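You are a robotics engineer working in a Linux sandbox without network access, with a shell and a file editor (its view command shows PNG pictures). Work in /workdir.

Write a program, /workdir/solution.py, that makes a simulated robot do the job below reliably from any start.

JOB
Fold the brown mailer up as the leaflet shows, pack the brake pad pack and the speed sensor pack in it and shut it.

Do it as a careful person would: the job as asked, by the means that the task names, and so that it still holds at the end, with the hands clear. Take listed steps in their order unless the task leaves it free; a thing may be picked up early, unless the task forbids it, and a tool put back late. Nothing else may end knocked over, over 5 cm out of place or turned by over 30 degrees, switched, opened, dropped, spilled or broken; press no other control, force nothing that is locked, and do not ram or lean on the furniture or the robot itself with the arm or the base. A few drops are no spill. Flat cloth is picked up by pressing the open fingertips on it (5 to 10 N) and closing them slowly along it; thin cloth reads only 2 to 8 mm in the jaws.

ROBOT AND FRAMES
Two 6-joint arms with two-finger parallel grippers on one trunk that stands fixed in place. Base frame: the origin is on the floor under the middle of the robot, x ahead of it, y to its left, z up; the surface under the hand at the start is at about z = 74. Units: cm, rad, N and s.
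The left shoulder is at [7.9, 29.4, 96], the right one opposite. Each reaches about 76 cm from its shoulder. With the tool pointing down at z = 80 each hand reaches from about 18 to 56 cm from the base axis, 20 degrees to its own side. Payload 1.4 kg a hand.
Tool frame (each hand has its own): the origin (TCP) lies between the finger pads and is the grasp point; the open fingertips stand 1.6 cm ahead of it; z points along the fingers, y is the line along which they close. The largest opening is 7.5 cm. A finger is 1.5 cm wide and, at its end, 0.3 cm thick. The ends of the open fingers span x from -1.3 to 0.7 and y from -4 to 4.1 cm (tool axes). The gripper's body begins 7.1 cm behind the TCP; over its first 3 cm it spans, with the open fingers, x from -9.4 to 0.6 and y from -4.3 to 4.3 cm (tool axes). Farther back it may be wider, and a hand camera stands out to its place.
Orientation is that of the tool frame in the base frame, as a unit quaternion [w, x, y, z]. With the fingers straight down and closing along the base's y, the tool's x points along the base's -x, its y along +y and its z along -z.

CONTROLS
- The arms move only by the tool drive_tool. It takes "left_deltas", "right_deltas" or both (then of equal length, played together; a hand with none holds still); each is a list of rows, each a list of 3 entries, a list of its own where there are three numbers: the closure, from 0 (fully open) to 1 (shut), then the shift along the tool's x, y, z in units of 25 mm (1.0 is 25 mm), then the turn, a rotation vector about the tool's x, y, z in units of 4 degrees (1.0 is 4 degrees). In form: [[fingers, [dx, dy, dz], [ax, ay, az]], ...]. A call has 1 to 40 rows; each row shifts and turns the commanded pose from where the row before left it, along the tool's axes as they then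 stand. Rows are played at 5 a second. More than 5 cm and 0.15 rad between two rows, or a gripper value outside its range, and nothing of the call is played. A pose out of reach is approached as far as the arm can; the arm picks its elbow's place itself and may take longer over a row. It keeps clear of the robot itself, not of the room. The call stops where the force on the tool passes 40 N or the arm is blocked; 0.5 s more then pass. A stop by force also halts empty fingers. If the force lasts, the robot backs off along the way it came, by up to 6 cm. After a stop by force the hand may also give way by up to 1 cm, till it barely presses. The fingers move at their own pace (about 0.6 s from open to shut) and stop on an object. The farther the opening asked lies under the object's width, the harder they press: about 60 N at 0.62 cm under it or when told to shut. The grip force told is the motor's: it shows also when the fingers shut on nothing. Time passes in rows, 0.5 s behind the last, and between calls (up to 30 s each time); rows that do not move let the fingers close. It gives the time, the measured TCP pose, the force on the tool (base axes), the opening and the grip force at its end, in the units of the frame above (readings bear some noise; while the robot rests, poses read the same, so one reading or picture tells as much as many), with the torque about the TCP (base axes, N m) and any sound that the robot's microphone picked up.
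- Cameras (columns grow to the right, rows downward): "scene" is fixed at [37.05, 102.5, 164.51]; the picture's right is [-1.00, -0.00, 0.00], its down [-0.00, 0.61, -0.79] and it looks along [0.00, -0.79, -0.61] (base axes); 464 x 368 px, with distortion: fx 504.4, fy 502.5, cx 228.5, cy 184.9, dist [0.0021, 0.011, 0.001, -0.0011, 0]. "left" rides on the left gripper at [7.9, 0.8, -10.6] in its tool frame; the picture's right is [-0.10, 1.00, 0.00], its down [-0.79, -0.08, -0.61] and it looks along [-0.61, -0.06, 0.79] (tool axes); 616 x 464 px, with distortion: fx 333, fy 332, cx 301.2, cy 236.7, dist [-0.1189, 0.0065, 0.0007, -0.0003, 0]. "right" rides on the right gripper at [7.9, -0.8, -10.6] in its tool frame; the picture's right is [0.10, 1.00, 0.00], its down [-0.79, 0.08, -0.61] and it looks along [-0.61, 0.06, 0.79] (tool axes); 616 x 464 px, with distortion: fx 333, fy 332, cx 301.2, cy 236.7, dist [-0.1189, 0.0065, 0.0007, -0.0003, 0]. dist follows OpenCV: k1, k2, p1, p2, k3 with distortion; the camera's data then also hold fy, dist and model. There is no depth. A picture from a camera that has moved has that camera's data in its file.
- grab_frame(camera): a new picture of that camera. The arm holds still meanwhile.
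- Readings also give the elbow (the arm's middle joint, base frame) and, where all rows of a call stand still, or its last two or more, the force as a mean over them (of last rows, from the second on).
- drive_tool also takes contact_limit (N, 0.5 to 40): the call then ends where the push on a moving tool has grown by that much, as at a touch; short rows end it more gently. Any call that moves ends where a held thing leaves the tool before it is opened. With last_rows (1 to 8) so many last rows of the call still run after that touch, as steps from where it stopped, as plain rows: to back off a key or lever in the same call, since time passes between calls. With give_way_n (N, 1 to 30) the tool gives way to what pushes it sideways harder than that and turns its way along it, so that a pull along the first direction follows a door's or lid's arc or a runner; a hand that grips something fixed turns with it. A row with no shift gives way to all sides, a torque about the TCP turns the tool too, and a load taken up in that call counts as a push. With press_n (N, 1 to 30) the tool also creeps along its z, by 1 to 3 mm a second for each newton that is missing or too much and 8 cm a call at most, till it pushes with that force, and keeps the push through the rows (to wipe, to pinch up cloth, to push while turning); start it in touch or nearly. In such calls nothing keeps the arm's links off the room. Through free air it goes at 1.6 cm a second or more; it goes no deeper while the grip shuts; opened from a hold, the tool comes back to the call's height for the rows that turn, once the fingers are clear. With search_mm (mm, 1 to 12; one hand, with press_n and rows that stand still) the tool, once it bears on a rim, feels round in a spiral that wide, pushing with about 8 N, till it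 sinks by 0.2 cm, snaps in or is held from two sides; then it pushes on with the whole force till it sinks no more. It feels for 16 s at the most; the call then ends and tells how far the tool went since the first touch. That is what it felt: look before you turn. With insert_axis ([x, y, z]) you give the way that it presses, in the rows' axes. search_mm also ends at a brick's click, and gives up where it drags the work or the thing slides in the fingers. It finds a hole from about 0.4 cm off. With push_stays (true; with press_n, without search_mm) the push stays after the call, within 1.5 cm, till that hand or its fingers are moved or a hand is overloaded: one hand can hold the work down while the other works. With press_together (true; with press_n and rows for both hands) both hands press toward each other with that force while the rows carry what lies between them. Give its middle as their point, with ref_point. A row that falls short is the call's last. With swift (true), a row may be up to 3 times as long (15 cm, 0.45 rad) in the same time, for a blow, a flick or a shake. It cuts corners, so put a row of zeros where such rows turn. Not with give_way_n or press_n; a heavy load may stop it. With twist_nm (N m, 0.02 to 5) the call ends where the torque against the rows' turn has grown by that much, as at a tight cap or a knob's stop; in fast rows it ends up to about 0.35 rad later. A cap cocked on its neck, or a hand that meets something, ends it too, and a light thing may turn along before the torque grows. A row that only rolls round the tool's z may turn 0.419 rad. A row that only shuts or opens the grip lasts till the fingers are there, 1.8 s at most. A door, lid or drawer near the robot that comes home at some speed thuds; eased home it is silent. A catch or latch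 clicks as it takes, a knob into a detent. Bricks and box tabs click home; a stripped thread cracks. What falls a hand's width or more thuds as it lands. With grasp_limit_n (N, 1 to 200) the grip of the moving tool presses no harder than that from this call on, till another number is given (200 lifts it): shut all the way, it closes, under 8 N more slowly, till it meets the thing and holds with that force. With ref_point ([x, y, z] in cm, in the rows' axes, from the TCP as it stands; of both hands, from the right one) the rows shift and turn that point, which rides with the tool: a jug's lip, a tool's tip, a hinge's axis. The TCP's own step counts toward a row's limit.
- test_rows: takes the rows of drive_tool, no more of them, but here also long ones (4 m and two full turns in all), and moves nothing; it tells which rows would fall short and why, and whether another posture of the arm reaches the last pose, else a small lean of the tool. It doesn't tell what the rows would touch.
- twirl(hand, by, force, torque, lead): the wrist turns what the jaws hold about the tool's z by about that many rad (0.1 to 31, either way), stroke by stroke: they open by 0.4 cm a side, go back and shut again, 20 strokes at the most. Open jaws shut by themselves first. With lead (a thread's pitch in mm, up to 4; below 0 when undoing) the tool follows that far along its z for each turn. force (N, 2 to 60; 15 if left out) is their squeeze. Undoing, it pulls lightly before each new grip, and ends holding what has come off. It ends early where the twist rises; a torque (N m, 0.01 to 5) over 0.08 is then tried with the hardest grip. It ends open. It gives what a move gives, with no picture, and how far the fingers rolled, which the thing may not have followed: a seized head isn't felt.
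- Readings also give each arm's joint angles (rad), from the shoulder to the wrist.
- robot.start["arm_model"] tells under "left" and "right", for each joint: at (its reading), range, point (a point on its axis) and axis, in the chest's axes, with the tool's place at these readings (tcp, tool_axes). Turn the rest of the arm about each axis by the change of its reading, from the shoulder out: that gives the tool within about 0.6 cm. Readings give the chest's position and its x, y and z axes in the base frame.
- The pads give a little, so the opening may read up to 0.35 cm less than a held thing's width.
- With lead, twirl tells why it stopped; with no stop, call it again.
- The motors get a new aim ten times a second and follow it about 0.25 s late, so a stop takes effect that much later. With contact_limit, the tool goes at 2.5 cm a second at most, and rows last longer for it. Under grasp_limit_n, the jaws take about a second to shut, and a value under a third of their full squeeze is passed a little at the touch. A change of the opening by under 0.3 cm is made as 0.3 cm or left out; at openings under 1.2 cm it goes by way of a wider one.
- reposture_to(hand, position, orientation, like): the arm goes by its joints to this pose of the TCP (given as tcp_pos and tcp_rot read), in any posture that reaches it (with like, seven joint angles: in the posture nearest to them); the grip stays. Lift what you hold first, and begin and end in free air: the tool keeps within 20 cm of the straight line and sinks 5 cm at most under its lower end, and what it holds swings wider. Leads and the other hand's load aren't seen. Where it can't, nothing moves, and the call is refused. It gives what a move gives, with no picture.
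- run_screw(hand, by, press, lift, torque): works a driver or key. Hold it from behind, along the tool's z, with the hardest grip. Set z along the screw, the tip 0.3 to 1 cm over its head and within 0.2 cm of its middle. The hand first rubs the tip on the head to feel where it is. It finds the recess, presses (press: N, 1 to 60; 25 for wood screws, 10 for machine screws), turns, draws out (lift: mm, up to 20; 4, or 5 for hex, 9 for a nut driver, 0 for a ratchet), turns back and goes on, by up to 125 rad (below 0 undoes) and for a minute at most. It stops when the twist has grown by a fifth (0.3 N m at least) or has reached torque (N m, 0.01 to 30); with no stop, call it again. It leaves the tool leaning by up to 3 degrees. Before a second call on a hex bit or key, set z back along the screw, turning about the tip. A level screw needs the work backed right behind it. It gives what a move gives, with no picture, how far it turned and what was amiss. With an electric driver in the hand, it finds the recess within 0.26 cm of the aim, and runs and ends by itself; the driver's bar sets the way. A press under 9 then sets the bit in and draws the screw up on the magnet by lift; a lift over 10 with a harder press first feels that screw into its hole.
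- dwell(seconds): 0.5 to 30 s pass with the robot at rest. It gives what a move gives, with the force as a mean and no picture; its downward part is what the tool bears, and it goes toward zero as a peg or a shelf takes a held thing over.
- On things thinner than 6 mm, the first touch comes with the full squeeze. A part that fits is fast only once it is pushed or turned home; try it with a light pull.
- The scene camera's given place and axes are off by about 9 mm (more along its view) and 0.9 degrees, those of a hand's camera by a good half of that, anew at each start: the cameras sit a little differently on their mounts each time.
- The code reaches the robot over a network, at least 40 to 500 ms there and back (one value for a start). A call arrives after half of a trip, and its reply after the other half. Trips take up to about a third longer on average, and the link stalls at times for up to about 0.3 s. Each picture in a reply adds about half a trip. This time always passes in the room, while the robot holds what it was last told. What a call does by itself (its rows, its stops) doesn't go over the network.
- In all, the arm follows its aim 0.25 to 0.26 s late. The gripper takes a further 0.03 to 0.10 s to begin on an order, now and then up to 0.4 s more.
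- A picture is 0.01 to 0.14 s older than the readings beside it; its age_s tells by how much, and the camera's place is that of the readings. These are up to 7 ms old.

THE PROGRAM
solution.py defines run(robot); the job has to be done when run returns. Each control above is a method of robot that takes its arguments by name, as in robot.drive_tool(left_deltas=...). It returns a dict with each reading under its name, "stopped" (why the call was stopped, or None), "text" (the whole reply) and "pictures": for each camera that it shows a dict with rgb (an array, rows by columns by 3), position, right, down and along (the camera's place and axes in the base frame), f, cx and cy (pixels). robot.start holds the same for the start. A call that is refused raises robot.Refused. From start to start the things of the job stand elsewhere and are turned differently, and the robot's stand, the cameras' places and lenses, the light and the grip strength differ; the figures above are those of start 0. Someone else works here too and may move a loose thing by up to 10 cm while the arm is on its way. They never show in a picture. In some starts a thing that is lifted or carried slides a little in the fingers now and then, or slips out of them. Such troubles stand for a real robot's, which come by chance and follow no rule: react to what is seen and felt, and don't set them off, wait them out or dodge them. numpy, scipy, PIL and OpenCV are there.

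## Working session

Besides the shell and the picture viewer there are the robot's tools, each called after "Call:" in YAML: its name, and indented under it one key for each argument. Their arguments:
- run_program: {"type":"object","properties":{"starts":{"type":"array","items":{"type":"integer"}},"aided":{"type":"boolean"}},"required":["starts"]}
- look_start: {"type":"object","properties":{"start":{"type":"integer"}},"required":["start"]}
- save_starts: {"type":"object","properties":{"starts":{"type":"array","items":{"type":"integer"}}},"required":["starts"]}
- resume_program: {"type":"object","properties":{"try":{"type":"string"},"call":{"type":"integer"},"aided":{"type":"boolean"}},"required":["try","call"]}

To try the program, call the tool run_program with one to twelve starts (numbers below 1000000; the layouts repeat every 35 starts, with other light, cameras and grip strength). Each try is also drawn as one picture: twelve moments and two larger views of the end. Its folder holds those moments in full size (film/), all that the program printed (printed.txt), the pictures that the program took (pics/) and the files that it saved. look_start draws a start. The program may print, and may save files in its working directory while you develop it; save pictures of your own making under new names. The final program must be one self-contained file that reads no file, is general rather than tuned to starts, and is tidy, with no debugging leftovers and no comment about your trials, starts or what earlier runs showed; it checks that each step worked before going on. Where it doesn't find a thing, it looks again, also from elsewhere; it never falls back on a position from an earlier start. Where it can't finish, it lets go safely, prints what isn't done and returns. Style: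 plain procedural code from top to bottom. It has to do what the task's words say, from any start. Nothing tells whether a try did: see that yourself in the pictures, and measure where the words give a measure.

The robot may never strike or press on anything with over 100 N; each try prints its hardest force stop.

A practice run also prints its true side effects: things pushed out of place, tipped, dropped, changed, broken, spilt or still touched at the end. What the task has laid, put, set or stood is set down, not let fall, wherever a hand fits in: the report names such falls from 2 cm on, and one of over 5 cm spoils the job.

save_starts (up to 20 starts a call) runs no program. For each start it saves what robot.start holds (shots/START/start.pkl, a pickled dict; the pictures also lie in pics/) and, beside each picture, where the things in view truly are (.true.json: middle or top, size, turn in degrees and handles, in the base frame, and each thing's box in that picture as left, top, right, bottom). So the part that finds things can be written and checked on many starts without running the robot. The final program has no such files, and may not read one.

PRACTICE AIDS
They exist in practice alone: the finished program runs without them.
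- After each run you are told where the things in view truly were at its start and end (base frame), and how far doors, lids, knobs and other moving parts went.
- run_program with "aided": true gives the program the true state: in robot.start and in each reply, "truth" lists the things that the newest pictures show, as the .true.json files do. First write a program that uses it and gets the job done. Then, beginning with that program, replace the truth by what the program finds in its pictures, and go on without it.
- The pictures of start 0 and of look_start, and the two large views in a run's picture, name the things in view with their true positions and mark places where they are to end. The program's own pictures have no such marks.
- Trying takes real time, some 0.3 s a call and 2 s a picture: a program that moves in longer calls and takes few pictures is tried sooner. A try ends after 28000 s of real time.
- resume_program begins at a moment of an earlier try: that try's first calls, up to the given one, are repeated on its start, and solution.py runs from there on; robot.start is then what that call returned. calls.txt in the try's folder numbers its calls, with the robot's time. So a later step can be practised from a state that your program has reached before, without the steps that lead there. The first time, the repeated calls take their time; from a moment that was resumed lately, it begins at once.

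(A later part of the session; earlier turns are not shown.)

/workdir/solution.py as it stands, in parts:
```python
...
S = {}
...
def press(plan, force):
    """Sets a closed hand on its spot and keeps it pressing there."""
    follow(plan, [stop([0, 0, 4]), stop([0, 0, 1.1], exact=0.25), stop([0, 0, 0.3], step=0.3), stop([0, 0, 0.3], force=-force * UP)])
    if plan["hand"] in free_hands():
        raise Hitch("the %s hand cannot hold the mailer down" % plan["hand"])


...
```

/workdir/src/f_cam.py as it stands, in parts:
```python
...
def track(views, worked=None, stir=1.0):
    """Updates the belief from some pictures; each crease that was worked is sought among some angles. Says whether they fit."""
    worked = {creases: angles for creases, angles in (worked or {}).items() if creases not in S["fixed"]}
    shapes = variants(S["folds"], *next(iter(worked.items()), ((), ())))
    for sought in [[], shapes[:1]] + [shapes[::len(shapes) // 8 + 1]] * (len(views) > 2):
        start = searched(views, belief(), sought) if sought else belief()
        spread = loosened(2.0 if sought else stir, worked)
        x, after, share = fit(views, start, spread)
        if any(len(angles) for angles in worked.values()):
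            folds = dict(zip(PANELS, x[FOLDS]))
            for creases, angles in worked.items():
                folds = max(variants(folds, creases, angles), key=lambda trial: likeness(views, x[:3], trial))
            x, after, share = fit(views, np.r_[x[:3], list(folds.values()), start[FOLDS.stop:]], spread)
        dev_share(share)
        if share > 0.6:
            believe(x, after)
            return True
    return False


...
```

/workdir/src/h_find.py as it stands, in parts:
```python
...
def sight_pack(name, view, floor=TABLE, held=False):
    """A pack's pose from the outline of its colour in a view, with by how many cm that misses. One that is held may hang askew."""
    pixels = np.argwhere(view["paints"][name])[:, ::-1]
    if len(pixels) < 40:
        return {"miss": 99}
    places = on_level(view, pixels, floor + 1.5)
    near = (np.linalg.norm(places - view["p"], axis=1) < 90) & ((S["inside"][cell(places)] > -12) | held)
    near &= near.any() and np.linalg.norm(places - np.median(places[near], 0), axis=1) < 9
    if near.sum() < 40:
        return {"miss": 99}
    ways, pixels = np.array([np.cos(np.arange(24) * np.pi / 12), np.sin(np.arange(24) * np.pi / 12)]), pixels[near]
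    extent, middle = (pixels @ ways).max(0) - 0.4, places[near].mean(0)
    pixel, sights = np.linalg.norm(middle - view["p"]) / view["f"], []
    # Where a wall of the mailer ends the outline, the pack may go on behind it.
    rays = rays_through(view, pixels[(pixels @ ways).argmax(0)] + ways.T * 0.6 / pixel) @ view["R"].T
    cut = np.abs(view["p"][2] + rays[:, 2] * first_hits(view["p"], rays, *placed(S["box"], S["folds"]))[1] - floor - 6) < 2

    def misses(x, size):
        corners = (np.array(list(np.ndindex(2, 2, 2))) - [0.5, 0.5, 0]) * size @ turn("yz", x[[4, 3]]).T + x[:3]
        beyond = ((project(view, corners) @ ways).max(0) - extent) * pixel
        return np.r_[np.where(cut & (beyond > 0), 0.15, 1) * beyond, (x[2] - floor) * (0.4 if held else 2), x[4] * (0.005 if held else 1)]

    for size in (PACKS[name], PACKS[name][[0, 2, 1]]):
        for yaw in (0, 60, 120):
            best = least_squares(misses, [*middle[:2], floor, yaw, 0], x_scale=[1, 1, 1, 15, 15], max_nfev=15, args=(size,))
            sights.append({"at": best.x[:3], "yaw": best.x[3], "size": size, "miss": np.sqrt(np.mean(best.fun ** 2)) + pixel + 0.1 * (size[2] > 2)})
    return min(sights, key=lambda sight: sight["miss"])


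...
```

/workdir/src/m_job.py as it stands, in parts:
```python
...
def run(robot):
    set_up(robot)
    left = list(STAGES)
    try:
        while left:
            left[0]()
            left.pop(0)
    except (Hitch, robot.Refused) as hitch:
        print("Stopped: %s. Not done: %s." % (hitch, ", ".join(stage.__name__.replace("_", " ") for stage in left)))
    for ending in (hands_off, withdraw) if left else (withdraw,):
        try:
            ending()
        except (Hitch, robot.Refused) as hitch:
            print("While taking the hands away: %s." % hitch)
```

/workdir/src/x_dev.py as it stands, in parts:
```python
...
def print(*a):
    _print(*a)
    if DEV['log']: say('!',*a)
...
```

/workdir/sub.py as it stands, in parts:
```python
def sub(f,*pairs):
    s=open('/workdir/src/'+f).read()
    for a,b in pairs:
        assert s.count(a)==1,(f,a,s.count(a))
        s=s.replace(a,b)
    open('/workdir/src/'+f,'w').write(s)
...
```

```bash
cd /workdir; sed -n 1791,2215p solution.py
```

```text
                               [(plan["other"]["axes"], 0, plan["other"]["shift"])], hands=[plan["hand"]])
    return first and (plan, first)


def raise_walls():
    plans = plan_walls()
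    if not plans:
        return carry_box(S["first"]) if S["folds"]["base"] > 25 else drag_blank(S["first"])
    plan, first = plans
    hand, lift = plan["hand"], front_lift_way()[0]
    press(plan["other"], 20)
    for _ in range(4):
        if S["folds"]["base"] <= 9:
            approach(first, lift[0])
            if not move(hand, in_room(first, lift[1:])):
                let_go(hand, 3.3)
            S["folds"].update(base=18, back=18)
        travel(hand, in_room(plan, walls_way(S["folds"]["base"])[0])[0])
        if not observe({("base", "back"): range(0, 61, 3)}, 0.5):
            raise Hitch("the mailer is not where it was")
        if S["folds"]["base"] > 9:
            break
    else:
        raise Hitch("the front wall's edge does not come up")
    held, swing = walls_way(S["folds"]["base"])
    go(plan, held)
    S["folds"].update(held[-1]["folds"])
    let_go(OTHER[hand])
    withdraw([OTHER[hand]], fully=True)
    S["folds"].update(swing[-1]["folds"])
    go(plan, swing)
    let_go(hand, 4)


def over_front(front, height, **more):
    return riding("front", [0, FRONT_GRIP[1] - height, MID], {"front": front}, grip=("front",), sway=0.0, **more)


def gripping_front(height=0.0):
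    front = S["folds"]["front"]
    return [over_front(front, height + 6, opening=4), over_front(front, height, opening=4, exact=0.15), over_front(front, height, rows=4, pause=0.2)]


def carry_box(goal):
    """Takes the front wall and slides the mailer toward a pose, as far as one grip allows."""
    release()
    front, high = S["folds"]["front"], 1.0 * rolled(-1)
    options = shifted(grips([0, 1], range(-60, 61, 10)), [(x, 0, 0, abs(x) / 30) for x in (-4, 0, 4)])
    plans = []
    for share in (1, 0.7, 0.5, 0.3):
        poses = passage(share * change_to(goal), 7)
        way = [over_front(front, high + 0.3, box=pose) for pose in poses[1:]] + [over_front(front, high, box=poses[-1], exact=0.15)]
        way += [over_front(front, high, box=poses[-1], opening=4, pause=0.2), over_front(front, high + 6, box=poses[-1], opening=4)]
        plan = best_plan(gripping_front(high) + way, options)
        plans += [(min(plan["score"], 0.3) + share / 5, plan, way)] if plan else []
    if not plans:
        raise Hitch("no hand reaches the front wall")
    _, plan, way = max(plans, key=lambda entry: entry[0])
    follow(plan, gripping_front(high))
    S["box"] = way[-1]["box"]
    go(plan, way)


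def pushing(name, spot, angle, force=0.0, **more):
    """The stop of a closed fingertip on a panel's outer face."""
    s = riding(name, np.r_[spot, -0.35], {name: angle})
    return stop(s["tip"], force=force * s["R"][:, 2], folds={name: angle}, touch=(name,), **dict(dict(step=1.2), **more))


def overbend_front(side):
    """A fingertip presses the front wall far over, so that it springs back upright."""
    now, spot, out = S["folds"]["front"], [5.0 * side, -9.9], np.array([0, -1.0, 0])
    first, lead = pushing("front", spot, now)["tip"], {"front": max(now, 70)}
    way = [stop(first + 5 * out + 3 * UP, folds=lead), stop(first + 1.2 * out, folds=lead, touch=("front",))]
    way += [pushing("front", spot, a, f, step=0.8, exact=0.3, mend=2.5) for a, f in ((80, 0.5), (100, 1.5), (118, 2.5), (134, 3.5))]
    way += [pushing("front", spot, 150, 5, step=0.8, exact=0.2, mend=2.5), pushing("front", spot, 150, 5, pause=2)]
    way += [pushing("front", spot, a) for a in (135, 115, 98, 84)]
    way.append(stop(way[-1]["tip"] + 5 * out + 2 * UP, folds={"front": 85}))
    spots = [(side * x, y, 0, abs(x - 12) / 30) for x in (8, 12, 14, 17) for y in (0, 3.5)]
    under = [dict(s, under=["base"] + [panel + mark for panel in ("outer", "top", "inner") for mark in "+-"]) for s in way]
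    plan = choose([dict(s, sway=0.0) for s in way], pokes(-out, range(-60, 61, 20), (25, 35, 45, 55), 40), holding_way(under), holds(spots))
    press(plan["other"], 22)
    follow(plan, way)
    S["folds"].update({"front": 85, "front ear+": -8, "front ear-": -8})
    let_go(plan["other"]["hand"])


# ---------------------------------------------------------------- the ears and the side walls

UPRIGHT = 88.0


def hold_stop(front=UPRIGHT, down=12.0, **more):
    return over_front(front, 0, force=-down * UP, **more)


def release():
    """The hand that holds the front wall lets it spring back gently and goes away."""
    hold = S.pop("hold", None)
    if hold:
        rest = hold["rest"]
        go(hold, [hold_stop(rest + 2, 0), over_front(rest + 2, 0, opening=4, pause=0.2), over_front(rest, 6, opening=4)])
        S["folds"]["front"] = rest
    withdraw()


def while_held(way, options, side):
    """Plans a way for one hand while the other holds the front wall upright, and has it take that hold."""
    hold, holding = S.get("hold"), [dict(hold_stop(), folds=s.get("folds", {})) for s in way]
    plan = hold and best_plan(way, options, holding, [(hold["axes"], 0, hold["shift"])], hands=[OTHER[hold["hand"]]])
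    if plan and plan["score"] > 0.15:
        return plan
    release()
    rest = S["folds"]["front"]
    choices = shifted(grips([0, 1], range(-40, 41, 10), -25 * side), [(-side * x, 0, 0, (6 - x) / 20) for x in (6, 3)])
    plan = choose(way, options, holding + gripping_front(), choices)
    follow(plan["other"], gripping_front() + [hold_stop(rest), hold_stop()])
    S["hold"] = dict(plan["other"], rest=rest)
    S["folds"]["front"] = UPRIGHT
    return plan


def fold_ear(name):
    """A fingertip pushes an ear round into the box, so far that it springs back square."""
    side, end = (1 if "+" in name else -1), (1 if "back" in name else -1)
    now, spot = S["folds"][name], [12.6 * side, end * (8.5 + np.clip((65 - S["folds"][name.split()[0]]) / 18, 0, 1.2))]

    def at(angle, force=0.0, **more):
        s = pushing(name, spot, angle, force * (0.3 + angle / 230))
        return dict(s, R=turn("z", -side * end * 0.25 * (angle - 90)), **more)

    behind, away = at(now - 38, folds={}, touch=()), np.array([side, 0.4 * end, 0.7])
    way = [dict(behind, tip=behind["tip"] + d * away) for d in (6, 3, 0)] + [at(a, 2.2 + 0.4 * end) for a in np.linspace(now + 10, 160 + 4 * end, 7)]
    way[3]["grip"] = way[4]["grip"] = (name,)
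    way[-1]["pause"] = 2.0
    way += [at(125), at(100), at(78, folds={name: 90})]
    way.append(dict(way[-1], tip=way[-1]["tip"] + [5 * side, 0, 4]))
    follow(while_held(way, pokes([-side, 0], range(-50, 51, 10), (25, 35, 45, 55), 40, 15), side), way)
    S["folds"][name] = 90


def flap_stop(side, x, z, tilt, opening, angles, push=(0, 0), **more):
    """A stop, by its outer fingertip, of a hand that leans out over a side flap and closes across it."""
    R, names = turn("y", tilt * side), [name + MARK[side] for name in ("outer", "top", "inner")]
    folds = dict(zip(names, angles))
    for ear in ("front ear" + MARK[side], "back ear" + MARK[side]):
        folds[ear] = max(S["folds"][ear], angles[0])
        if angles[0] > 80:
            names.append(ear)
    return stop([x * side, 0, z] - R[:, 0] * side * opening / 2, R, opening, [push[0] * side, 0, push[1]], folds=folds, grip=names, **more)


def raise_side(side):
    """The box is lifted for a finger to get under a side flap, which it then swings up."""
    def wedge(x, z, angle, force=0.0, **more):
        a = np.radians(angle)
        return flap_stop(side, x, z, 52, 0, (angle, 0, 0), push=(-force * np.sin(a), force * np.cos(a)), **more)

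    under = [wedge(26, 4, 0), wedge(23, 1.2, 0), wedge(18.8, 1.2, 0, exact=0.3)]
    swing = [wedge(*at, step=1) for at in ((17, 3.2, 35, 2), (14.5, 4, 52, 3), (12, 4.4, 66, 4))]
    swing += [wedge(10.2, 4.6, 83, 5, step=1, pause=2), wedge(12, 4.4, 66), wedge(15, 4, 52), wedge(23, 5, 50)]
    plan = while_held(under + swing, straddles([1, 0, 0], range(-40, 41, 10)), side)
    follow(plan, under[:2])
    go(S["hold"], [hold_stop(down=0), hold_stop(down=0, box=np.r_[S["box"], 4.5])])
    go(plan, under[2:])
    go(S["hold"], [hold_stop(down=0, exact=0.15), hold_stop()])
    go(plan, swing)
    S["folds"]["outer" + MARK[side]] = 45


def on_ear(side, back, out=0.0, down=0.0, **more):
    name = "back ear" + MARK[side]
    return riding(name, [side * (11.2 + out), 7.9 + out, MID], {"back": back}, force=[0, 0, -down, 0, -0.035 * side * down, 0],
                  grip=(name,), sway=0.03, **more)


def on_wall(side, out=0.0, down=0.0, **more):
    names = [name + MARK[side] for name in ("outer", "top", "inner", "front ear", "back ear")]
    return stop([8.98 * side, -0.5 * out, 3 + out], force=[0, 0, -down, 0, -0.02 * side * down, 0], grip=names, sway=0.03, **more)


def rolled(side):
    return S["folds"]["top" + MARK[side]] + S["folds"]["inner" + MARK[side]] > 165 and S["folds"]["outer" + MARK[side]] > 83


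def squeezing(side, z, opening, down=0.0):
    return flap_stop(side, 9.4, z, 0, opening, (90, 85, 95), push=(-1.5, -down), step=0.3, pause=0.4, near=3.0)


def leading(side, angle, opening, push=0.0):
    """The inner fingertip stays on one spot of a side flap while it swings up."""
    a, tilt = np.radians(angle), np.radians(58)
    x, z = 9.45 + 9.8 * np.cos(a) + opening * np.cos(tilt), 9.8 * np.sin(a) - opening * np.sin(tilt)
    folds = [max(angle + 8, S["folds"]["outer" + MARK[side]])] + [S["folds"][name + MARK[side]] for name in ("top", "inner")]
    return flap_stop(side, x, z, 58, opening, folds, push=(-push, 0), step=0.8)


def seat_tabs(plan, side):
    """The rolled wall is stroked downward under a light pinch, until its tabs click into their slots."""
    for gap, first in ((1.0, 1.0), (0.92, 0.5), (0.9, 0.9), (1.0, 0.5), (0.85, 0.85), (0.95, 0.95)):
        for way in ([(3.0, first, 0)], [(0.9, gap, 4)], [(0.9, gap, 8)], [(1.1, gap, 0), (1.1, 1.4, 0), (3.0, 1.4, 0)]):
            if not S["clicks"]:
                go(plan, [squeezing(side, *at) for at in way])
    let_go(plan["hand"], 3.0)


def astride_wall():
    return shifted(straddles([1, 0, 0], range(-45, 46, 5), 40), [(0, y, 0, (0.5 - y) / 15) for y in (0.5, 0, -1)])


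def steady_across(side, way, options):
    """Plans a way at one side wall while the other hand holds the box by the far side, and has it take that hold."""
    back = S["folds"]["back"]
    if rolled(-side):
        reach = [on_wall(-side, 6, opening=4), on_wall(-side, opening=4, exact=0.15), on_wall(-side, rows=4, pause=0.2)]
        held, choices = [on_wall(-side, down=14)] * 2, astride_wall()
    else:
        reach = [on_ear(-side, back, 5.5, opening=3), on_ear(-side, back, opening=3, exact=0.15), on_ear(-side, back, rows=4, pause=0.2)]
        held = [on_ear(-side, angle, down=down) for angle, down in ((back, 6), (max(back, 79), 12), (87, 12))]
        choices = shifted(grips([0, -1], [side * p for p in range(25, 61, 5)], side * 30), [(0, 0, 0, 0)])
    plan = choose([dict(s, folds=dict(s["folds"], back=max(back, 88))) for s in way], options, held[-1:] * len(way) + reach, choices)
    follow(plan["other"], reach + held[:-1])
    S["folds"].update(held[-2].get("folds", {}))
    return plan, held[-1:]


def roll_side(side):
    """One finger pushes the outer wall upright while the other takes the inner wall over its top and down."""
    release()
    flap = [name + MARK[side] for name in ("outer", "top", "inner")]
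    if rolled(side):
        lead = [flap_stop(side, 11.1, z, 0, 4.5, (90, 85, 95), exact=exact) for z, exact in ((9, 0), (7, 0.2))]
        roll = [flap_stop(side, 11.1, 3.0, 0, 4.5, (90, 85, 95), step=1, near=2.0)]
    else:
        first = leading(side, S["folds"][flap[0]] - 17, 2.0)
        lead = [dict(first, tip=first["tip"] + np.array([3 * side, 0, 1]) * (1.2 if any(map(hemmed_in, HANDS)) else 2)), first]
        lead += [leading(side, *at) for at in ((45, 4, 0.5), (60, 5.5, 1), (75, 6.6, 1.5), (88, 7.2, 2)) if at[0] > S["folds"][flap[0]] - 10]
        roll = [flap_stop(side, x, z, tilt, w, angles, push=(-f, -d), step=0.8, exact=0.3, mend=2.0, near=3.0) for x, z, tilt, w, angles, f, d in (
            (11.3, 3.3, 58, 7, (90, 20, 12), 1, 0), (9.7, 3.0, 57, 6.5, (90, 35, 20), 1.5, 0.5), (9.6, 3.0, 45, 5.8, (90, 60, 20), 2, 1),
            (9.6, 3.0, 32, 5.1, (90, 85, 20), 2.5, 1), (9.55, 2.8, 16, 4.3, (90, 95, 35), 2.5, 1), (9.5, 2.3, 2, 3.3, (90, 95, 55), 2.5, 1))]
    plan, upright = steady_across(side, lead + roll + [squeezing(side, 1.5, 1.7, 12)], astride_wall())
    follow(plan, lead)
    go(plan["other"], upright)
    go(plan, roll)
    S["clicks"] = 0
    go(plan, [squeezing(side, z, w, down) for z, w, down in ((2.4, 2.5, 0), (2.7, 1.9, -2), (3.0, 1.4, -3))])
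    seat_tabs(plan, side)
    let_go(plan["other"]["hand"], 3.5)
    S["folds"].update(zip(flap, (90, 82, 98) if S["clicks"] else (55, 50, 40)), back=87)


# ---------------------------------------------------------------- the lid

PALM = 8.7
PINCHED = 132


def while_steadied(side, way, options):
    """One hand takes the front wall on one side, slides the box home and holds it down, while the other goes a way."""
    home, holder, reach = S["home"], "right" if side > 0 else "left", gripping_front(1)
    held = over_front(S["folds"]["front"], 1, force=-12 * UP, box=home)
    choices = shifted(grips([0, 1], range(-60, 61, 10), 25 * side), [(side * x, 0, 0, 0) for x in (2, 4, 6)])
    plan = choose([dict(s, box=home) for s in way], options, [held] * len(way) + reach, choices, hands=[OTHER[holder]])
    follow(plan["other"], reach)
    S["box"] = home.copy()
    go(plan["other"], [dict(held, force=held["force"] / 6, exact=0.3), held])
    follow(plan, way)
    let_go(holder, 3.5)


def at_wing(side, angle, opening, lid=0.0, push=0.0, out=0.0, **more):
    """The stop of a hand that has one fingertip on a wing's outer face and the other behind the lid."""
    name = "wing" + MARK[side]
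    x, _, z = on_panel(name, [11.6 * side, 0, 0], dict(FLAT, **{name: angle}))
    folds = {name: np.clip(angle, S["folds"][name] * (angle < 90), 172), "lid": S["folds"]["lid"] + lid}
    force = push * np.array([-side * np.sin(np.radians(angle)), -np.cos(np.radians(angle)), 0])
    return riding("lid", [x + side * out, 17.0, z - opening / 2], folds, opening=opening, force=force, grip=(name, "lid"), sway=0.03, **more)


def fold_wing(side):
    """A wing is swept round and pinched nearly flat on the lid, so that it springs back square."""
    name = "wing" + MARK[side]
    now = S["folds"][name]
    behind = [dict(at_wing(side, now - 30, 3.0, out=out, exact=0.3 * (out == 0)), grip=()) for out in (6, 0)]
    stiff = max(1 - now / 80, 0) * (1, 0.75, 1.2)[S["attempt"] % 3]
    sweep = [at_wing(side, angle, opening, stiff * lid, stiff * push, step=0.6, exact=0.25, mend=2.5) for angle, opening, lid, push in (
        (20, 3, 11, 1), (38, 3.6, 15, 1.3), (56, 4.4, 14, 1.5), (80, 5.2, 7, 2), (105, 5.2, 0, 3), (130, 4.2, 0, 3)) if angle > now + 5]
    pinch = [at_wing(side, 148, 2.2, step=0.6), at_wing(side, 161, 1.35 if now < 70 else 1.2, step=0.6, pause=3)]
    leave = [at_wing(side, a, w, step=1) for a, w in ((140, 3.6), (110, 5.2), (85, 5.2))] + [at_wing(side, 85, 5.2, out=5)]
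    leave = [dict(s, folds={name: max(s["folds"][name], 96)}) for s in leave]
    options = shifted(grips([-side, 0], [side * p for p in range(5, 71, 5)], 35 * side), [(0, 0, 0, 0), (0, -1.2, 0, 0.3)])
    while_steadied(-side, behind + sweep + pinch + leave, options)
    S["folds"][name] = 95


def crease_tuck():
    """The tuck is gripped and bent forward as far as the wrist goes."""
    def at(tuck, out=0.0, **more):
        return riding("tuck", [0, 23.9 + out, MID], {"tuck": tuck}, force=[0, (tuck - now) / 50, 0], grip=("tuck", "lid"), sway=0.03, **more)

    now = S["folds"]["tuck"]
    way = [at(now, 6, opening=4), at(now, opening=4, exact=0.2), at(now, rows=4, pause=0.2)] + [at(a) for a in np.linspace(now, 78, 5)[1:]]
    way += [dict(s, force=np.zeros(6)) for s in (at(42), at(42, opening=4, pause=0.2), at(42, 6, opening=4))]
    while_steadied(1 if S["home"][1] > 0 else -1, way, shifted(grips([0, -1], range(-60, 61, 10)), [(x, 0, 0, abs(x) / 30) for x in (-4, 0, 4)]))
    S["folds"]["tuck"] = 38


def palm_tuck():
    """The open hand comes down over the lid, and its palm presses the tuck's edge down."""
    def at(tuck, lean, force=0.0, up=0.0, **more):
        folds, R = {"tuck": tuck, "lid": 0.0}, turn("x", lean)
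        edge = on_panel("tuck", [0, 27.5, 0], dict(S["folds"], **folds))
        return stop(edge + R @ [0, 1.7, up - PALM], R, JAW, -force * R[:, 2], 0.8, folds=folds, clasp=("tuck", "lid"), sway=0.03, **more)

    now = S["folds"]["tuck"]
    way = [at(now, 32, up=PALM + 1), at(now, 20, up=4.5), at(now, 12, up=1, exact=0.3)]
    way += [at(*a) for a in ((60, 14, 2), (80, 24, 3.8), (100, 29, 4.2)) if a[0] > now]
    way += [at(119, 29, 8, pause=1), at(95, 27, 2), at(68, 20, up=0.5), at(68, 32, up=PALM + 1)]
    follow(choose(way, shifted(straddles([0, 1, 0], [0]), [(x, 0, 0, abs(x) / 30) for x in range(-8, 9, 2)])), way)
    S["folds"]["tuck"] = 63


def over_lid(name, spot, lid, tuck, lean, gape, force=0.0, **more):
    """The stop of a hand that straddles the crease between lid and tuck, with one fingertip on one of them, so far from that crease."""
    R, way = turn("x", lean), 1 if name == "tuck" else -1
    tip = on_panel(name, [0, 22.43 + way * spot, 0], dict(S["folds"], lid=lid, tuck=tuck)) + way * gape / 2 * R[:, 1]
    return stop(tip, R, gape, -force * R[:, 2], folds={"lid": lid, "tuck": tuck}, grip=("lid", "tuck"), sway=0.0, **dict(dict(step=0.8), **more))


def pinned_for(way, options):
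    """Plans a way while the other hand presses on a side wall, so that the box cannot slide, and has it press there."""
    walls = tuple(name + mark for name in ("outer", "top", "inner") for mark in "+-")
    spots = [(side * 9.1, y, 5.8, abs(y) / 30) for side in (1, -1) for y in (-4, -2, 0, 2, 4)]
    plan = best_plan(way, options, [dict(s, touch=walls, force=s["force"] / 3) for s in holding_way(way[:5])], holds(spots, (30, 45, 60)))
    if plan:
        press(plan["other"], 6)
    return plan


def follow_slide():
    """Looks how far the box has slid along under the swinging lid."""
    box, folds = S["box"].copy(), dict(S["folds"])
    observe({("lid", "tuck"): [(lid, tuck) for lid in range(20, 81, 6) for tuck in (120, 135, 150)], "lid": (), "tuck": ()})
    if np.abs((S["box"] - box) * [1, 1, 0.4]).max() > 3.5:
        S["box"] = box
    S["folds"] = folds


def swing_lid():
    """The lid and the tuck are pinched to a V and swung down until the tuck is in the box; one finger then presses the lid home."""
    now, tuck = S["folds"]["lid"], S["folds"]["tuck"]
    lid, first = max(now, 14), over_lid("tuck", 3.0, now, tuck, max(now - 3, 11), 4.6)
    pinch = [dict(first, tip=first["tip"] + up * first["R"][:, 2], exact=exact) for up, exact in ((4, 0), (0.6, 0.2))]
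    pinch += [over_lid("tuck", 3.0, (now + lid) / 2, (tuck + 117) / 2, lid - 3, 4.6, 1.6),
              over_lid("tuck", 3.0, lid, 117, lid - 3, 4.2, 3.2, exact=0.2, mend=2),
              over_lid("tuck", 2.9, lid, PINCHED, lid - 3, 2.7, 3, step=0.4, exact=0.2, mend=2)]
    swing = [over_lid("tuck", 2.9, a, PINCHED, a - 8 - a / 12, 2.7, 1, exact=0.3, mend=2) for a in (30, 44, 56, 66, 74) if a > min(lid + 6, 70)]
    tuck_in = [over_lid("lid", 2.0, *at, step=0.3, exact=0.25, mend=2.5) for at in ((77, 118, 46, 2.8, 1), (78, 102, 31, 3.0, 2), (80, 100, 18, 4.5, 3))]
    home = [over_lid("lid", 2.2, *at, step=0.3) for at in ((84, 100, 11, 6.5, 5), (90, 95, 6, 6.5, 8))]
    home += [over_lid("lid", 2.2, 91, 95, 6, 6.5, 14, pause=20), over_lid("lid", 2.2, 88, 95, 6, 6.5, step=0.3)]
    home.append(dict(home[-1], tip=home[-1]["tip"] + 12 * UP, step=1.5))
    way, options = pinch + swing + tuck_in + home, shifted(straddles([0, 1, 0], range(-30, 31, 10)), [(x, 0, 0, abs(x) / 20) for x in (-2, 0, 2)])
    # The push on the tuck runs along the lid, and would shove the box away if the lid leans already.
    pinned = now > 20 and pinned_for(way, options)
    plan = pinned or choose(way, options)
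    follow(plan, pinch)
    if pinned:
        let_go(OTHER[plan["hand"]])
    go(plan, swing[:-2])
    for goal in swing[-2:]:
        follow_slide()
        go(plan, [goal])
    go(plan, tuck_in + home)
    S["folds"].update(lid=90, tuck=90)


def lid_gape(view):
    """The angle of the dark wedge that shows between a side wall and a lid that is not quite down; below 0 when it is."""
    (origin, B), y, z = box_frame(S["box"]), np.linspace(-4.2, 4.2, 9)[:, None], np.arange(5.5, 9, 0.05)
    points = np.stack(np.broadcast_arrays(8.3 * np.sign(to_mailer(view["p"])[0]), y, z), -1)
    light = sample(view["light"], project(view, origin + points @ B.T))
    dark = np.interp(np.percentile(light, 80, axis=1)[:, None] - light, [0.08, 0.2], [0, 1])
    return -np.degrees(np.polyfit(y[:, 0], 0.05 * dark.sum(1), 1)[0])


def side_views():
    """Views of the side walls from outside and above, as far as the hands can take them."""
    for side in (1, -1):
        way, options = [stop([9 * side, 0, 6], opening=JAW)], []
        for aside, roll, nearer in np.ndindex(3, 12, 3):
            line = turn("z", 15 * aside - 15) @ [-0.6 * side, 0, -0.8]
            R = frame(line, UP) @ turn("z", 30 * roll) @ turn("y", 48)
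            options.append((R, abs(aside - 1) / 8 + nearer / 10, (6 * nearer - 38) * line - R @ [7.9, 0, -12.2]))
        plan = best_plan(way, options)
        if plan and reaches(plan["hand"], in_room(plan, way)[0]):
            view = look(plan["hand"])
            withdraw()
            if track([view]):
                yield view


def lid_is_shut():
    folds = S["folds"]
    gapes = [lid_gape(view) for view in side_views()] if folds["lid"] > 76 else []
    S["folds"] = folds
    return bool(gapes) and np.mean(gapes) < -0.2


def press_lid():
    """A closed hand presses the lid home."""
    def at(lid, force=0.0, up=0.0, **more):
        folds = {"lid": lid, "tuck": 100}
        return stop(on_panel("lid", [0, 20.6, -0.3], dict(S["folds"], **folds)) + up * UP, force=-force * UP, folds=folds,
                    touch=("lid", "tuck"), sway=0.0, **more)

    now = min(S["folds"]["lid"], 80)
    way = [at(now, up=4), at(now, up=0.7, exact=0.3), at(82, 3, step=0.5), at(89, 6, step=0.3), at(91, 14, pause=20), at(88, step=0.3),
           at(now, up=4, step=0.6)]
    follow(choose(way, pokes([0, 1], (-60, -30, 0, 30, 60), (0, 15, 30), 10)), way)
    S["folds"].update(lid=90, tuck=90)


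# ---------------------------------------------------------------- the job

def fold(name):
```

```bash
cd /workdir; cat st.sh; ls -d runs/1[4-7]* | wc -l; for d in runs/1[3-7]*; do l=$(grep -h -E "Stopped:|GAVE UP|Traceback" $d/printed.txt $d/log.txt 2>/dev/null | head -1 | cut -c1-110); [ -n "$l" ] && echo "$d $l"; done; echo; cat runs/16[6]*/printed.txt runs/17[12]*/printed.txt | sort | uniq -c | sort -rn | head -50
```

```text
# usage: st.sh RUNGLOB : notable lines
for d in runs/$1; do echo "== $d"; grep -E "STOP|  at |travel|miss [lr]|LOST|!|^t[0-9]+ home|bump|gapes|GAVE" $d/log.txt | grep -v "left the tool" | grep -v "more room" | cut -c1-${2:-150} | head -${3:-40}; done
119
runs/130_start13 Traceback (most recent call last):
runs/132_start20 Stopped: could not turn the blank. Not done: lay out, fold front and back, fold ears, fold sides, pack both, f
runs/132_start21 Stopped: could not turn the blank. Not done: lay out, fold front and back, fold ears, fold sides, pack both, f
runs/132_start22 Stopped: could not turn the blank. Not done: lay out, fold front and back, fold ears, fold sides, pack both, f
runs/132_start25 Stopped: could not turn the blank. Not done: lay out, fold front and back, fold ears, fold sides, pack both, f
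runs/132_start26 Stopped: the right arm was stopped on its way. Not done: lay out, fold front and back, fold ears, fold sides, 
runs/132_start27 Stopped: could not find the mailer and both packs. Not done: lay out, fold front and back, fold ears, fold sid
runs/134_start20 GAVE UP could not turn the blank
runs/134_start26 GAVE UP the right arm was stopped on its way
runs/134_start27 GAVE UP could not find the mailer and both packs
runs/135_start13 Traceback (most recent call last):
runs/136_start25 GAVE UP could not shut the lid
runs/136_start27 GAVE UP could not find the mailer and both packs
runs/138_start27 GAVE UP the right arm was stopped on its way
runs/138_start33 GAVE UP could not raise the front and back walls
runs/140_start1017 Stopped: the mailer is not to be seen. Not done: fold front and back, fold ears, fold sides, pack both, fold l
runs/147_start13 GAVE UP the right arm was stopped on its way
runs/147_start26 GAVE UP could not shut the lid
runs/147_start33 GAVE UP could not shut the lid
runs/149_start13 GAVE UP the right arm was stopped on its way
runs/151_start48 GAVE UP could not raise the front and back walls
runs/151_start61 GAVE UP the left arm was stopped on its way
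runs/153_start43 GAVE UP the right arm was stopped on its way
runs/153_start44 GAVE UP could not lock a side wall
runs/159_start43 GAVE UP the right arm was stopped on its way
runs/163_start118 GAVE UP could not lock a side wall
runs/163_start188 GAVE UP the mailer is not to be seen
runs/163_start78 GAVE UP could not fold the back ear
runs/166_start64 GAVE UP could not shut the lid
runs/169_start64 GAVE UP could not shut the lid
runs/171_start208 GAVE UP could not lock a side wall

     13 lock a side wall: the hands need more room for this
     13 fold the back ear: the hands need more room for this
      9 fold the front ear: the hands need more room for this
      8 fold a wing: the hands need more room for this
      6 raise a side wall: the hands need more room for this
      4 crease the tuck: the hands need more room for this
      3 pack the speed sensor pack: the fingers did not close on the pack
      3 pack the brake pad pack: the fingers did not close on the pack
      2 pack the brake pad pack: the pack has slipped out
      2 pack the brake pad pack: the pack has moved
      2 lock a side wall: the right hand was held up
      1 turn the blank: the right hand was held up
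      1 stand the front wall up: the right hand was held up
      1 set the brake pad pack aside: the right hand was held up
      1 raise a side wall: the right hand was held up
      1 raise a side wall: the right arm was stopped on its way
      1 pack the speed sensor pack: the pack has slipped out
      1 lock a side wall: the mailer is not where it was
      1 GAVE UP could not shut the lid
      1 GAVE UP could not lock a side wall
```

```bash
cd /workdir; cat src/x_dev.py
```

```text
import pickle, time, copy
np.set_printoptions(precision=1, suppress=True, linewidth=200)
NAMES={'front wall':'front','back wall':'back','lid':'lid','tuck flap':'tuck'}
for w,m in (('right','+'),('left','-')):
    NAMES.update({w+' front ear':'front ear'+m,w+' back ear':'back ear'+m,w+' lid wing':'wing'+m,w+' outer wall':'outer'+m,w+' wall top':'top'+m,w+' inner wall':'inner'+m})
DEV={'log':None,'adopt':False,'scene':False,'n':0}
def say(*a):
    line=' '.join(str(x) for x in ('t%.0f'%S['reply']['t'],)+a)
    if DEV['log']: DEV['log'].write(line+'\n'); DEV['log'].flush()
    else: print(line)
def dev_reply(reply):
    if DEV['log']:
        with open('trace.pkl','ab') as f: pickle.dump(dict(n=S['robot'].n,t=reply['t'],stopped=reply['stopped'],box=S['box'].copy(),**{h:dict(q=S[h]['q'].copy(),aim=S[h]['aim'].copy(),tip=to_mailer(pose_of(h)[0]),want=S[h]['force'].copy(),F=np.array(reply[h+'_wrist_force']),M=np.array(reply[h+'_ft_torque']),op=S[h]['opening'],asked=S[h]['asked'],sq=S[h]['squeeze']) for h in HANDS}),f)
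    if reply['stopped'] or 'out of reach' in reply['text']:
        say('STOP',(reply['stopped'] or '').split(';')[0][11:90],[l[-110:] for l in reply['text'].split('\n') if 'reach' in l] or '')
        if 'left the tool' not in (reply['stopped'] or ''):
            h='left' if 'left hand' in (reply['stopped'] or '') else 'right'
            say('  at',h,pose_of(h)[0],to_mailer(pose_of(h)[0]),'q',S[h]['q'],'F',np.array(reply[h+'_wrist_force']),'want',S[h]['force'][:3],(reply['stopped'] or '')[85:300])
    if reply.get('heard'): say('HEARD',reply['heard'])
def ang(R): return 'tilt%.0f az%.0f'%(np.degrees(np.arccos(np.clip(-R[2,2],-1,1))),np.degrees(np.arctan2(R[1,2],R[0,2])))
def dev_plan(p):
    o=p.get('other')
    if 'reply' in S: say('plan',p['hand'],'%.2f'%p['score'],p['shift'],ang(p['axes']),'| %s %s'%(o['shift'],ang(o['axes'])) if o and 'axes' in o else '')
def dev_lack(l): DEV['lack']=l
def dev_travel(hand,n):
    if DEV['lack']>0: say('travel',hand,n,'%.2f'%-DEV['lack'])
def dev_miss(h,goal,miss):
    e=np.linalg.norm(pose_of(h)[0]-goal['tip']); DEV.setdefault('miss',[]).append(e)
    if e>1.3 or S.get('misses'): say('miss',h[0],'%.2f'%e,(miss*1e3).round(),np.degrees(S[h]['q']).round())
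def dev_note(*a): say(*a)
def dev_step(what): mark(what)
def read_truth(r):
    return {t['name'].replace('brown mailer ','').replace('brown mailer','base'):t for t in r.get('truth') or []}
def rep(h,tag=''):
    o,B=box_frame(S['box']); a=S[h]
    say(tag,h[0],'tip',to_mailer(pose_of(h)[0]),'F',B.T@S['reply'][h+'_wrist_force'],'op',a['opening'],a['squeeze'])
_settle=settle
def settle(h,goal,*a,**k):
    if S.get('verbose',0)>1 and S.get('only',h)==h: say('   before settle',to_mailer(pose_of(h)[0])-to_mailer(goal['tip']))
    _settle(h,goal,*a,**k)
def dev_stop(h,goal):
    if S.get('verbose') and S.get('only',h)==h:
        rep(h,'%s'%to_mailer(goal['tip']))
        if (S['verbose']>2 or S.get('cam')) and (goal.get('touch') or goal.get('grip')): peek(cams=S.get('cam',(h,)))
class Counted:
    def __init__(s,robot,n=0): s.r=robot; s.last=robot.start; s.n=n; s.start=robot.start; s.Refused=robot.Refused
    def __getattr__(s,name):
        def call(**k):
            s.n+=1
            s.last=getattr(s.r,name)(**k)
            return s.last
        return call
def snapshot(): return copy.deepcopy({k:v for k,v in S.items() if k not in('robot','reply')})
def mark(tag):
    say('MARK',tag,'call',S['robot'].n)
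    pickle.dump(snapshot(),open('state_%d.pkl'%S['robot'].n,'wb'))
def run_dir(run):
    import glob
    return glob.glob('/workdir/runs/%s'%(run if isinstance(run,str) else '%03d_*'%run))[0]
def resume(robot,run,call):
    S.clear(); S.update(pickle.load(open(run_dir(run)+'/state_%d.pkl'%call,'rb')))
    S['robot']=Counted(robot,call); S['reply']=dict(robot.start); S.setdefault('fixed',{}); [S[h].setdefault('bumps',[]) for h in HANDS]; S['attempt']=0; S['verbose']=0; S.pop('only',0); S.pop('cam',0); DEV['log']=open('log.txt','w')
    old={h:S[h]['q'].copy() for h in HANDS}; wait(0.5)
    if max(np.abs(old[h]-S[h]['q']).max() for h in HANDS)>.015: say('REPLAY DIFFERS',[(S[h]['q']-old[h])*1e3 for h in HANDS])
def begin(robot):
    set_up(Counted(robot)); DEV['log']=open('log.txt','w')
CENTRES={'base':(0,0),'lid':(0,16.94),'tuck':(0,24.97),'back':(0,8.55),'front':(0,-8.5)}
for s_,m in ((1,'+'),(-1,'-')): CENTRES.update({n+m:(s_*x,y) for n,(x,y) in {'wing':(10.31,17.04),'front ear':(11.47,-8.42),'back ear':(11.47,8.45),'outer':(12.22,0),'top':(15.46,0),'inner':(18.57,0)}.items()})
def true_state(T,folds,box):
    folds=dict(folds); known={NAMES[n]:t['now'] for n,t in T.items() if n in NAMES}; folds.update(known)
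    pts={NAMES.get(n,n):np.array(t['centre']) for n,t in T.items() if n in NAMES or n=='base'}
    free=[n for n in folds if n not in known]; x0=np.array([folds[n] for n in free])
    if 'base' in T: box=np.r_[T['base']['centre'][:2],box[2]+wrap(T['base']['yaw']-box[2])]
    def res(x):
        o,B=box_frame(x[:3]); pl=folded(dict(folds,**dict(zip(free,x[3:]))))
        return np.concatenate([o+B@(pl[n][0]@np.r_[CENTRES[n],MID]+pl[n][1])-p for n,p in pts.items()]+[(x[3:]-x0)*.002,(x[:3]-box)*.002])
    r=least_squares(res,np.r_[box,x0]); folds.update(zip(free,r.x[3:]))
    if abs(folds['base'])<.8: folds['base']=0.
    return r.x[:3],folds,np.abs(r.fun).max()
def short(n): return n.replace('front ear','fe').replace('back ear','be')
def show(folds): return ' '.join('%s=%.0f'%(short(n),a) for n,a in folds.items() if abs(a)>1.5)
def peek(tag='',cams=('scene',),quiet=False):
    T={}
    for c in cams: T.update(read_truth(S['robot'].grab_frame(camera=c)))
    box,folds,e=true_state(T,S['folds'],S['box'])
    if not quiet: say('  TRUE',tag,box,show({n+'?'*(n!='base' and n not in [NAMES.get(k) for k in T]):a for n,a in folds.items() if tag or abs(a-S.get('shown',FLAT)[n])>1.5}))
    if not quiet: S['shown']={n:a if tag or abs(a-S.get('shown',FLAT)[n])>1.5 else S.get('shown',FLAT)[n] for n,a in folds.items()}
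    return box,folds
_view_of=view_of
def view_of(hand,picture):
    raw=dict(hand=hand,picture=dict(picture,rgb=cv2.imencode('.png',np.asarray(picture['rgb']))[1]),arms={h:{k:S[h][k] for k in('q','lag','opening')} for h in HANDS},truth=getattr(S['robot'],'last',{}).get('truth'),t=S['reply']['t'],call=S['robot'].n)
    v=_view_of(hand,picture); v['raw']=raw; return v
def cook(raw):
    for h in HANDS: S[h].update(raw['arms'][h])
    v=_view_of(raw['hand'],dict(raw['picture'],rgb=cv2.imdecode(raw['picture']['rgb'],1))); v['raw']=raw; return v
def compare(T,worked=()):
    if not T: return ''
    box,folds,e=true_state(T,S['folds'],S['box']); known=[NAMES[n] for n in T if n in NAMES]+['base']; wk=[n for k in worked or () for n in np.atleast_1d(k)]
    d=S['box']-box; d[2]=wrap(d[2])
    return 'err%s %s'%(d,' '.join('%s=%.0f/%.0f'%(short(n),S['folds'][n],folds[n]) for n in known if abs(S['folds'][n]-folds[n])>3 or n in wk and len(wk)<5))
_track=track
def track(views,worked=None,stir=1.0):
    before=snapshot(); t0=time.process_time(); ok=_track(views,worked,stir); T={}
    for v in views: T.update(read_truth(v['raw']))
    if DEV['scene']: T.update(read_truth(S['robot'].grab_frame(camera='scene')))
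    if DEV['log']:
        for k in ('inside','apart'): before.pop(k)
        pickle.dump(dict(S=before,raws=[v['raw'] for v in views],worked=worked,stir=stir,T=T),open('obs_%04d.pkl'%S['robot'].n,'wb'))
    say(' obs%d'%S['robot'].n,''.join(v['hand'][0] for v in views),'%.2f'%S['share'],'' if ok else 'LOST',S['box'],compare(T,worked) or ' '.join('%s=%.0f'%(short(n),S['folds'][n]) for k in worked or () for n in np.atleast_1d(k)),'cpu%.0f'%(time.process_time()-t0) if time.process_time()-t0>2 else '')
    return ok
_note_pack=note_pack
def note_pack(name,views):
    ok=_note_pack(name,views); T={}
    for v in views: T.update(read_truth(v['raw']))
    p=S['packs'].get(name)
    say(' pack',name[:5],(p['at'],round(p['yaw']),p['size'][2],round(p['miss'],2)) if ok else 'LOST',(T[name]['centre'],T[name]['yaw']) if name in T else '')
    return ok
def stages(first,last=99):
    try:
        for st in STAGES[first:last+1]:
            st(); say('DONE',st.__name__,show(S['folds'])); mark(st.__name__)
    except Hitch as e:
        say('GAVE UP',e); print('GAVE UP',e); hands_off()
    withdraw()
_print=print
def print(*a):
    _print(*a)
    if DEV['log']: say('!',*a)
def dev_share(s): S['share']=s
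def dev_slack(reply):
    if not reply['stopped']: say('STOP SLACK',reply['text'][:600].replace('\n',' | '))
```

```bash
cd /workdir; cat > t.py <<'E'
exec(open('/workdir/sub.py').read())
sub('f_cam.py',("""    for sought in [[], shapes[:1]] + [shapes[::len(shapes) // 8 + 1]] * (len(views) > 2):""",
"""    for sought in [[], shapes[:1]] * bool(views) + [shapes[::len(shapes) // 8 + 1]] * (len(views) > 2):"""))
sub('h_find.py',("""key=lambda sight: sight["miss"])
    S["packs"].pop(name, None)""","""key=lambda sight: sight["miss"], default={"miss": 99})
    S["packs"].pop(name, None)"""))
sub('m_job.py',("""    except (Hitch, robot.Refused) as hitch:
        print("Stopped""","""    except (Hitch, ValueError, robot.Refused) as hitch:
        print("Stopped"""))
sub('k_fold.py',("""    press(plan["other"], 20)
""","""    press(plan["other"], 20)
    S["folds"]["base"] = S["folds"]["back"]
"""))
E
python3 t.py; python3 final.py; python3 -m pyflakes solution.py 2>&1 | head; python3 - <<'E'
import ast,re
s=open('/workdir/solution.py').read()
t=ast.parse(s)
names=[n.name for n in t.body if isinstance(n,ast.FunctionDef)]+[x.id for n in t.body if isinstance(n,ast.Assign) for x in n.targets if isinstance(x,ast.Name)]
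print([n for n in names if len(re.findall(r'\b'+n+r'\b',s))<2]); print([n for n in set(names) if names.count(n)>1]); print(max(map(len,s.split('\n'))))
E
diff <(cat old/src_172/[a-w]_*.py) <(cat src/[a-w]_*.py)
```

```text
2326 lines
python3.13: No module named pyflakes
['run']
[]
160
1104c1104
<     for sought in [[], shapes[:1]] + [shapes[::len(shapes) // 8 + 1]] * (len(views) > 2):
---
>     for sought in [[], shapes[:1]] * bool(views) + [shapes[::len(shapes) // 8 + 1]] * (len(views) > 2):
1404c1404
<     sight = min([sight_pack(name, view) for view in views], key=lambda sight: sight["miss"])
---
>     sight = min([sight_pack(name, view) for view in views], key=lambda sight: sight["miss"], default={"miss": 99})
1818a1819
>     S["folds"]["base"] = S["folds"]["back"]
2341c2342
<     except (Hitch, robot.Refused) as hitch:
---
>     except (Hitch, ValueError, robot.Refused) as hitch:
```

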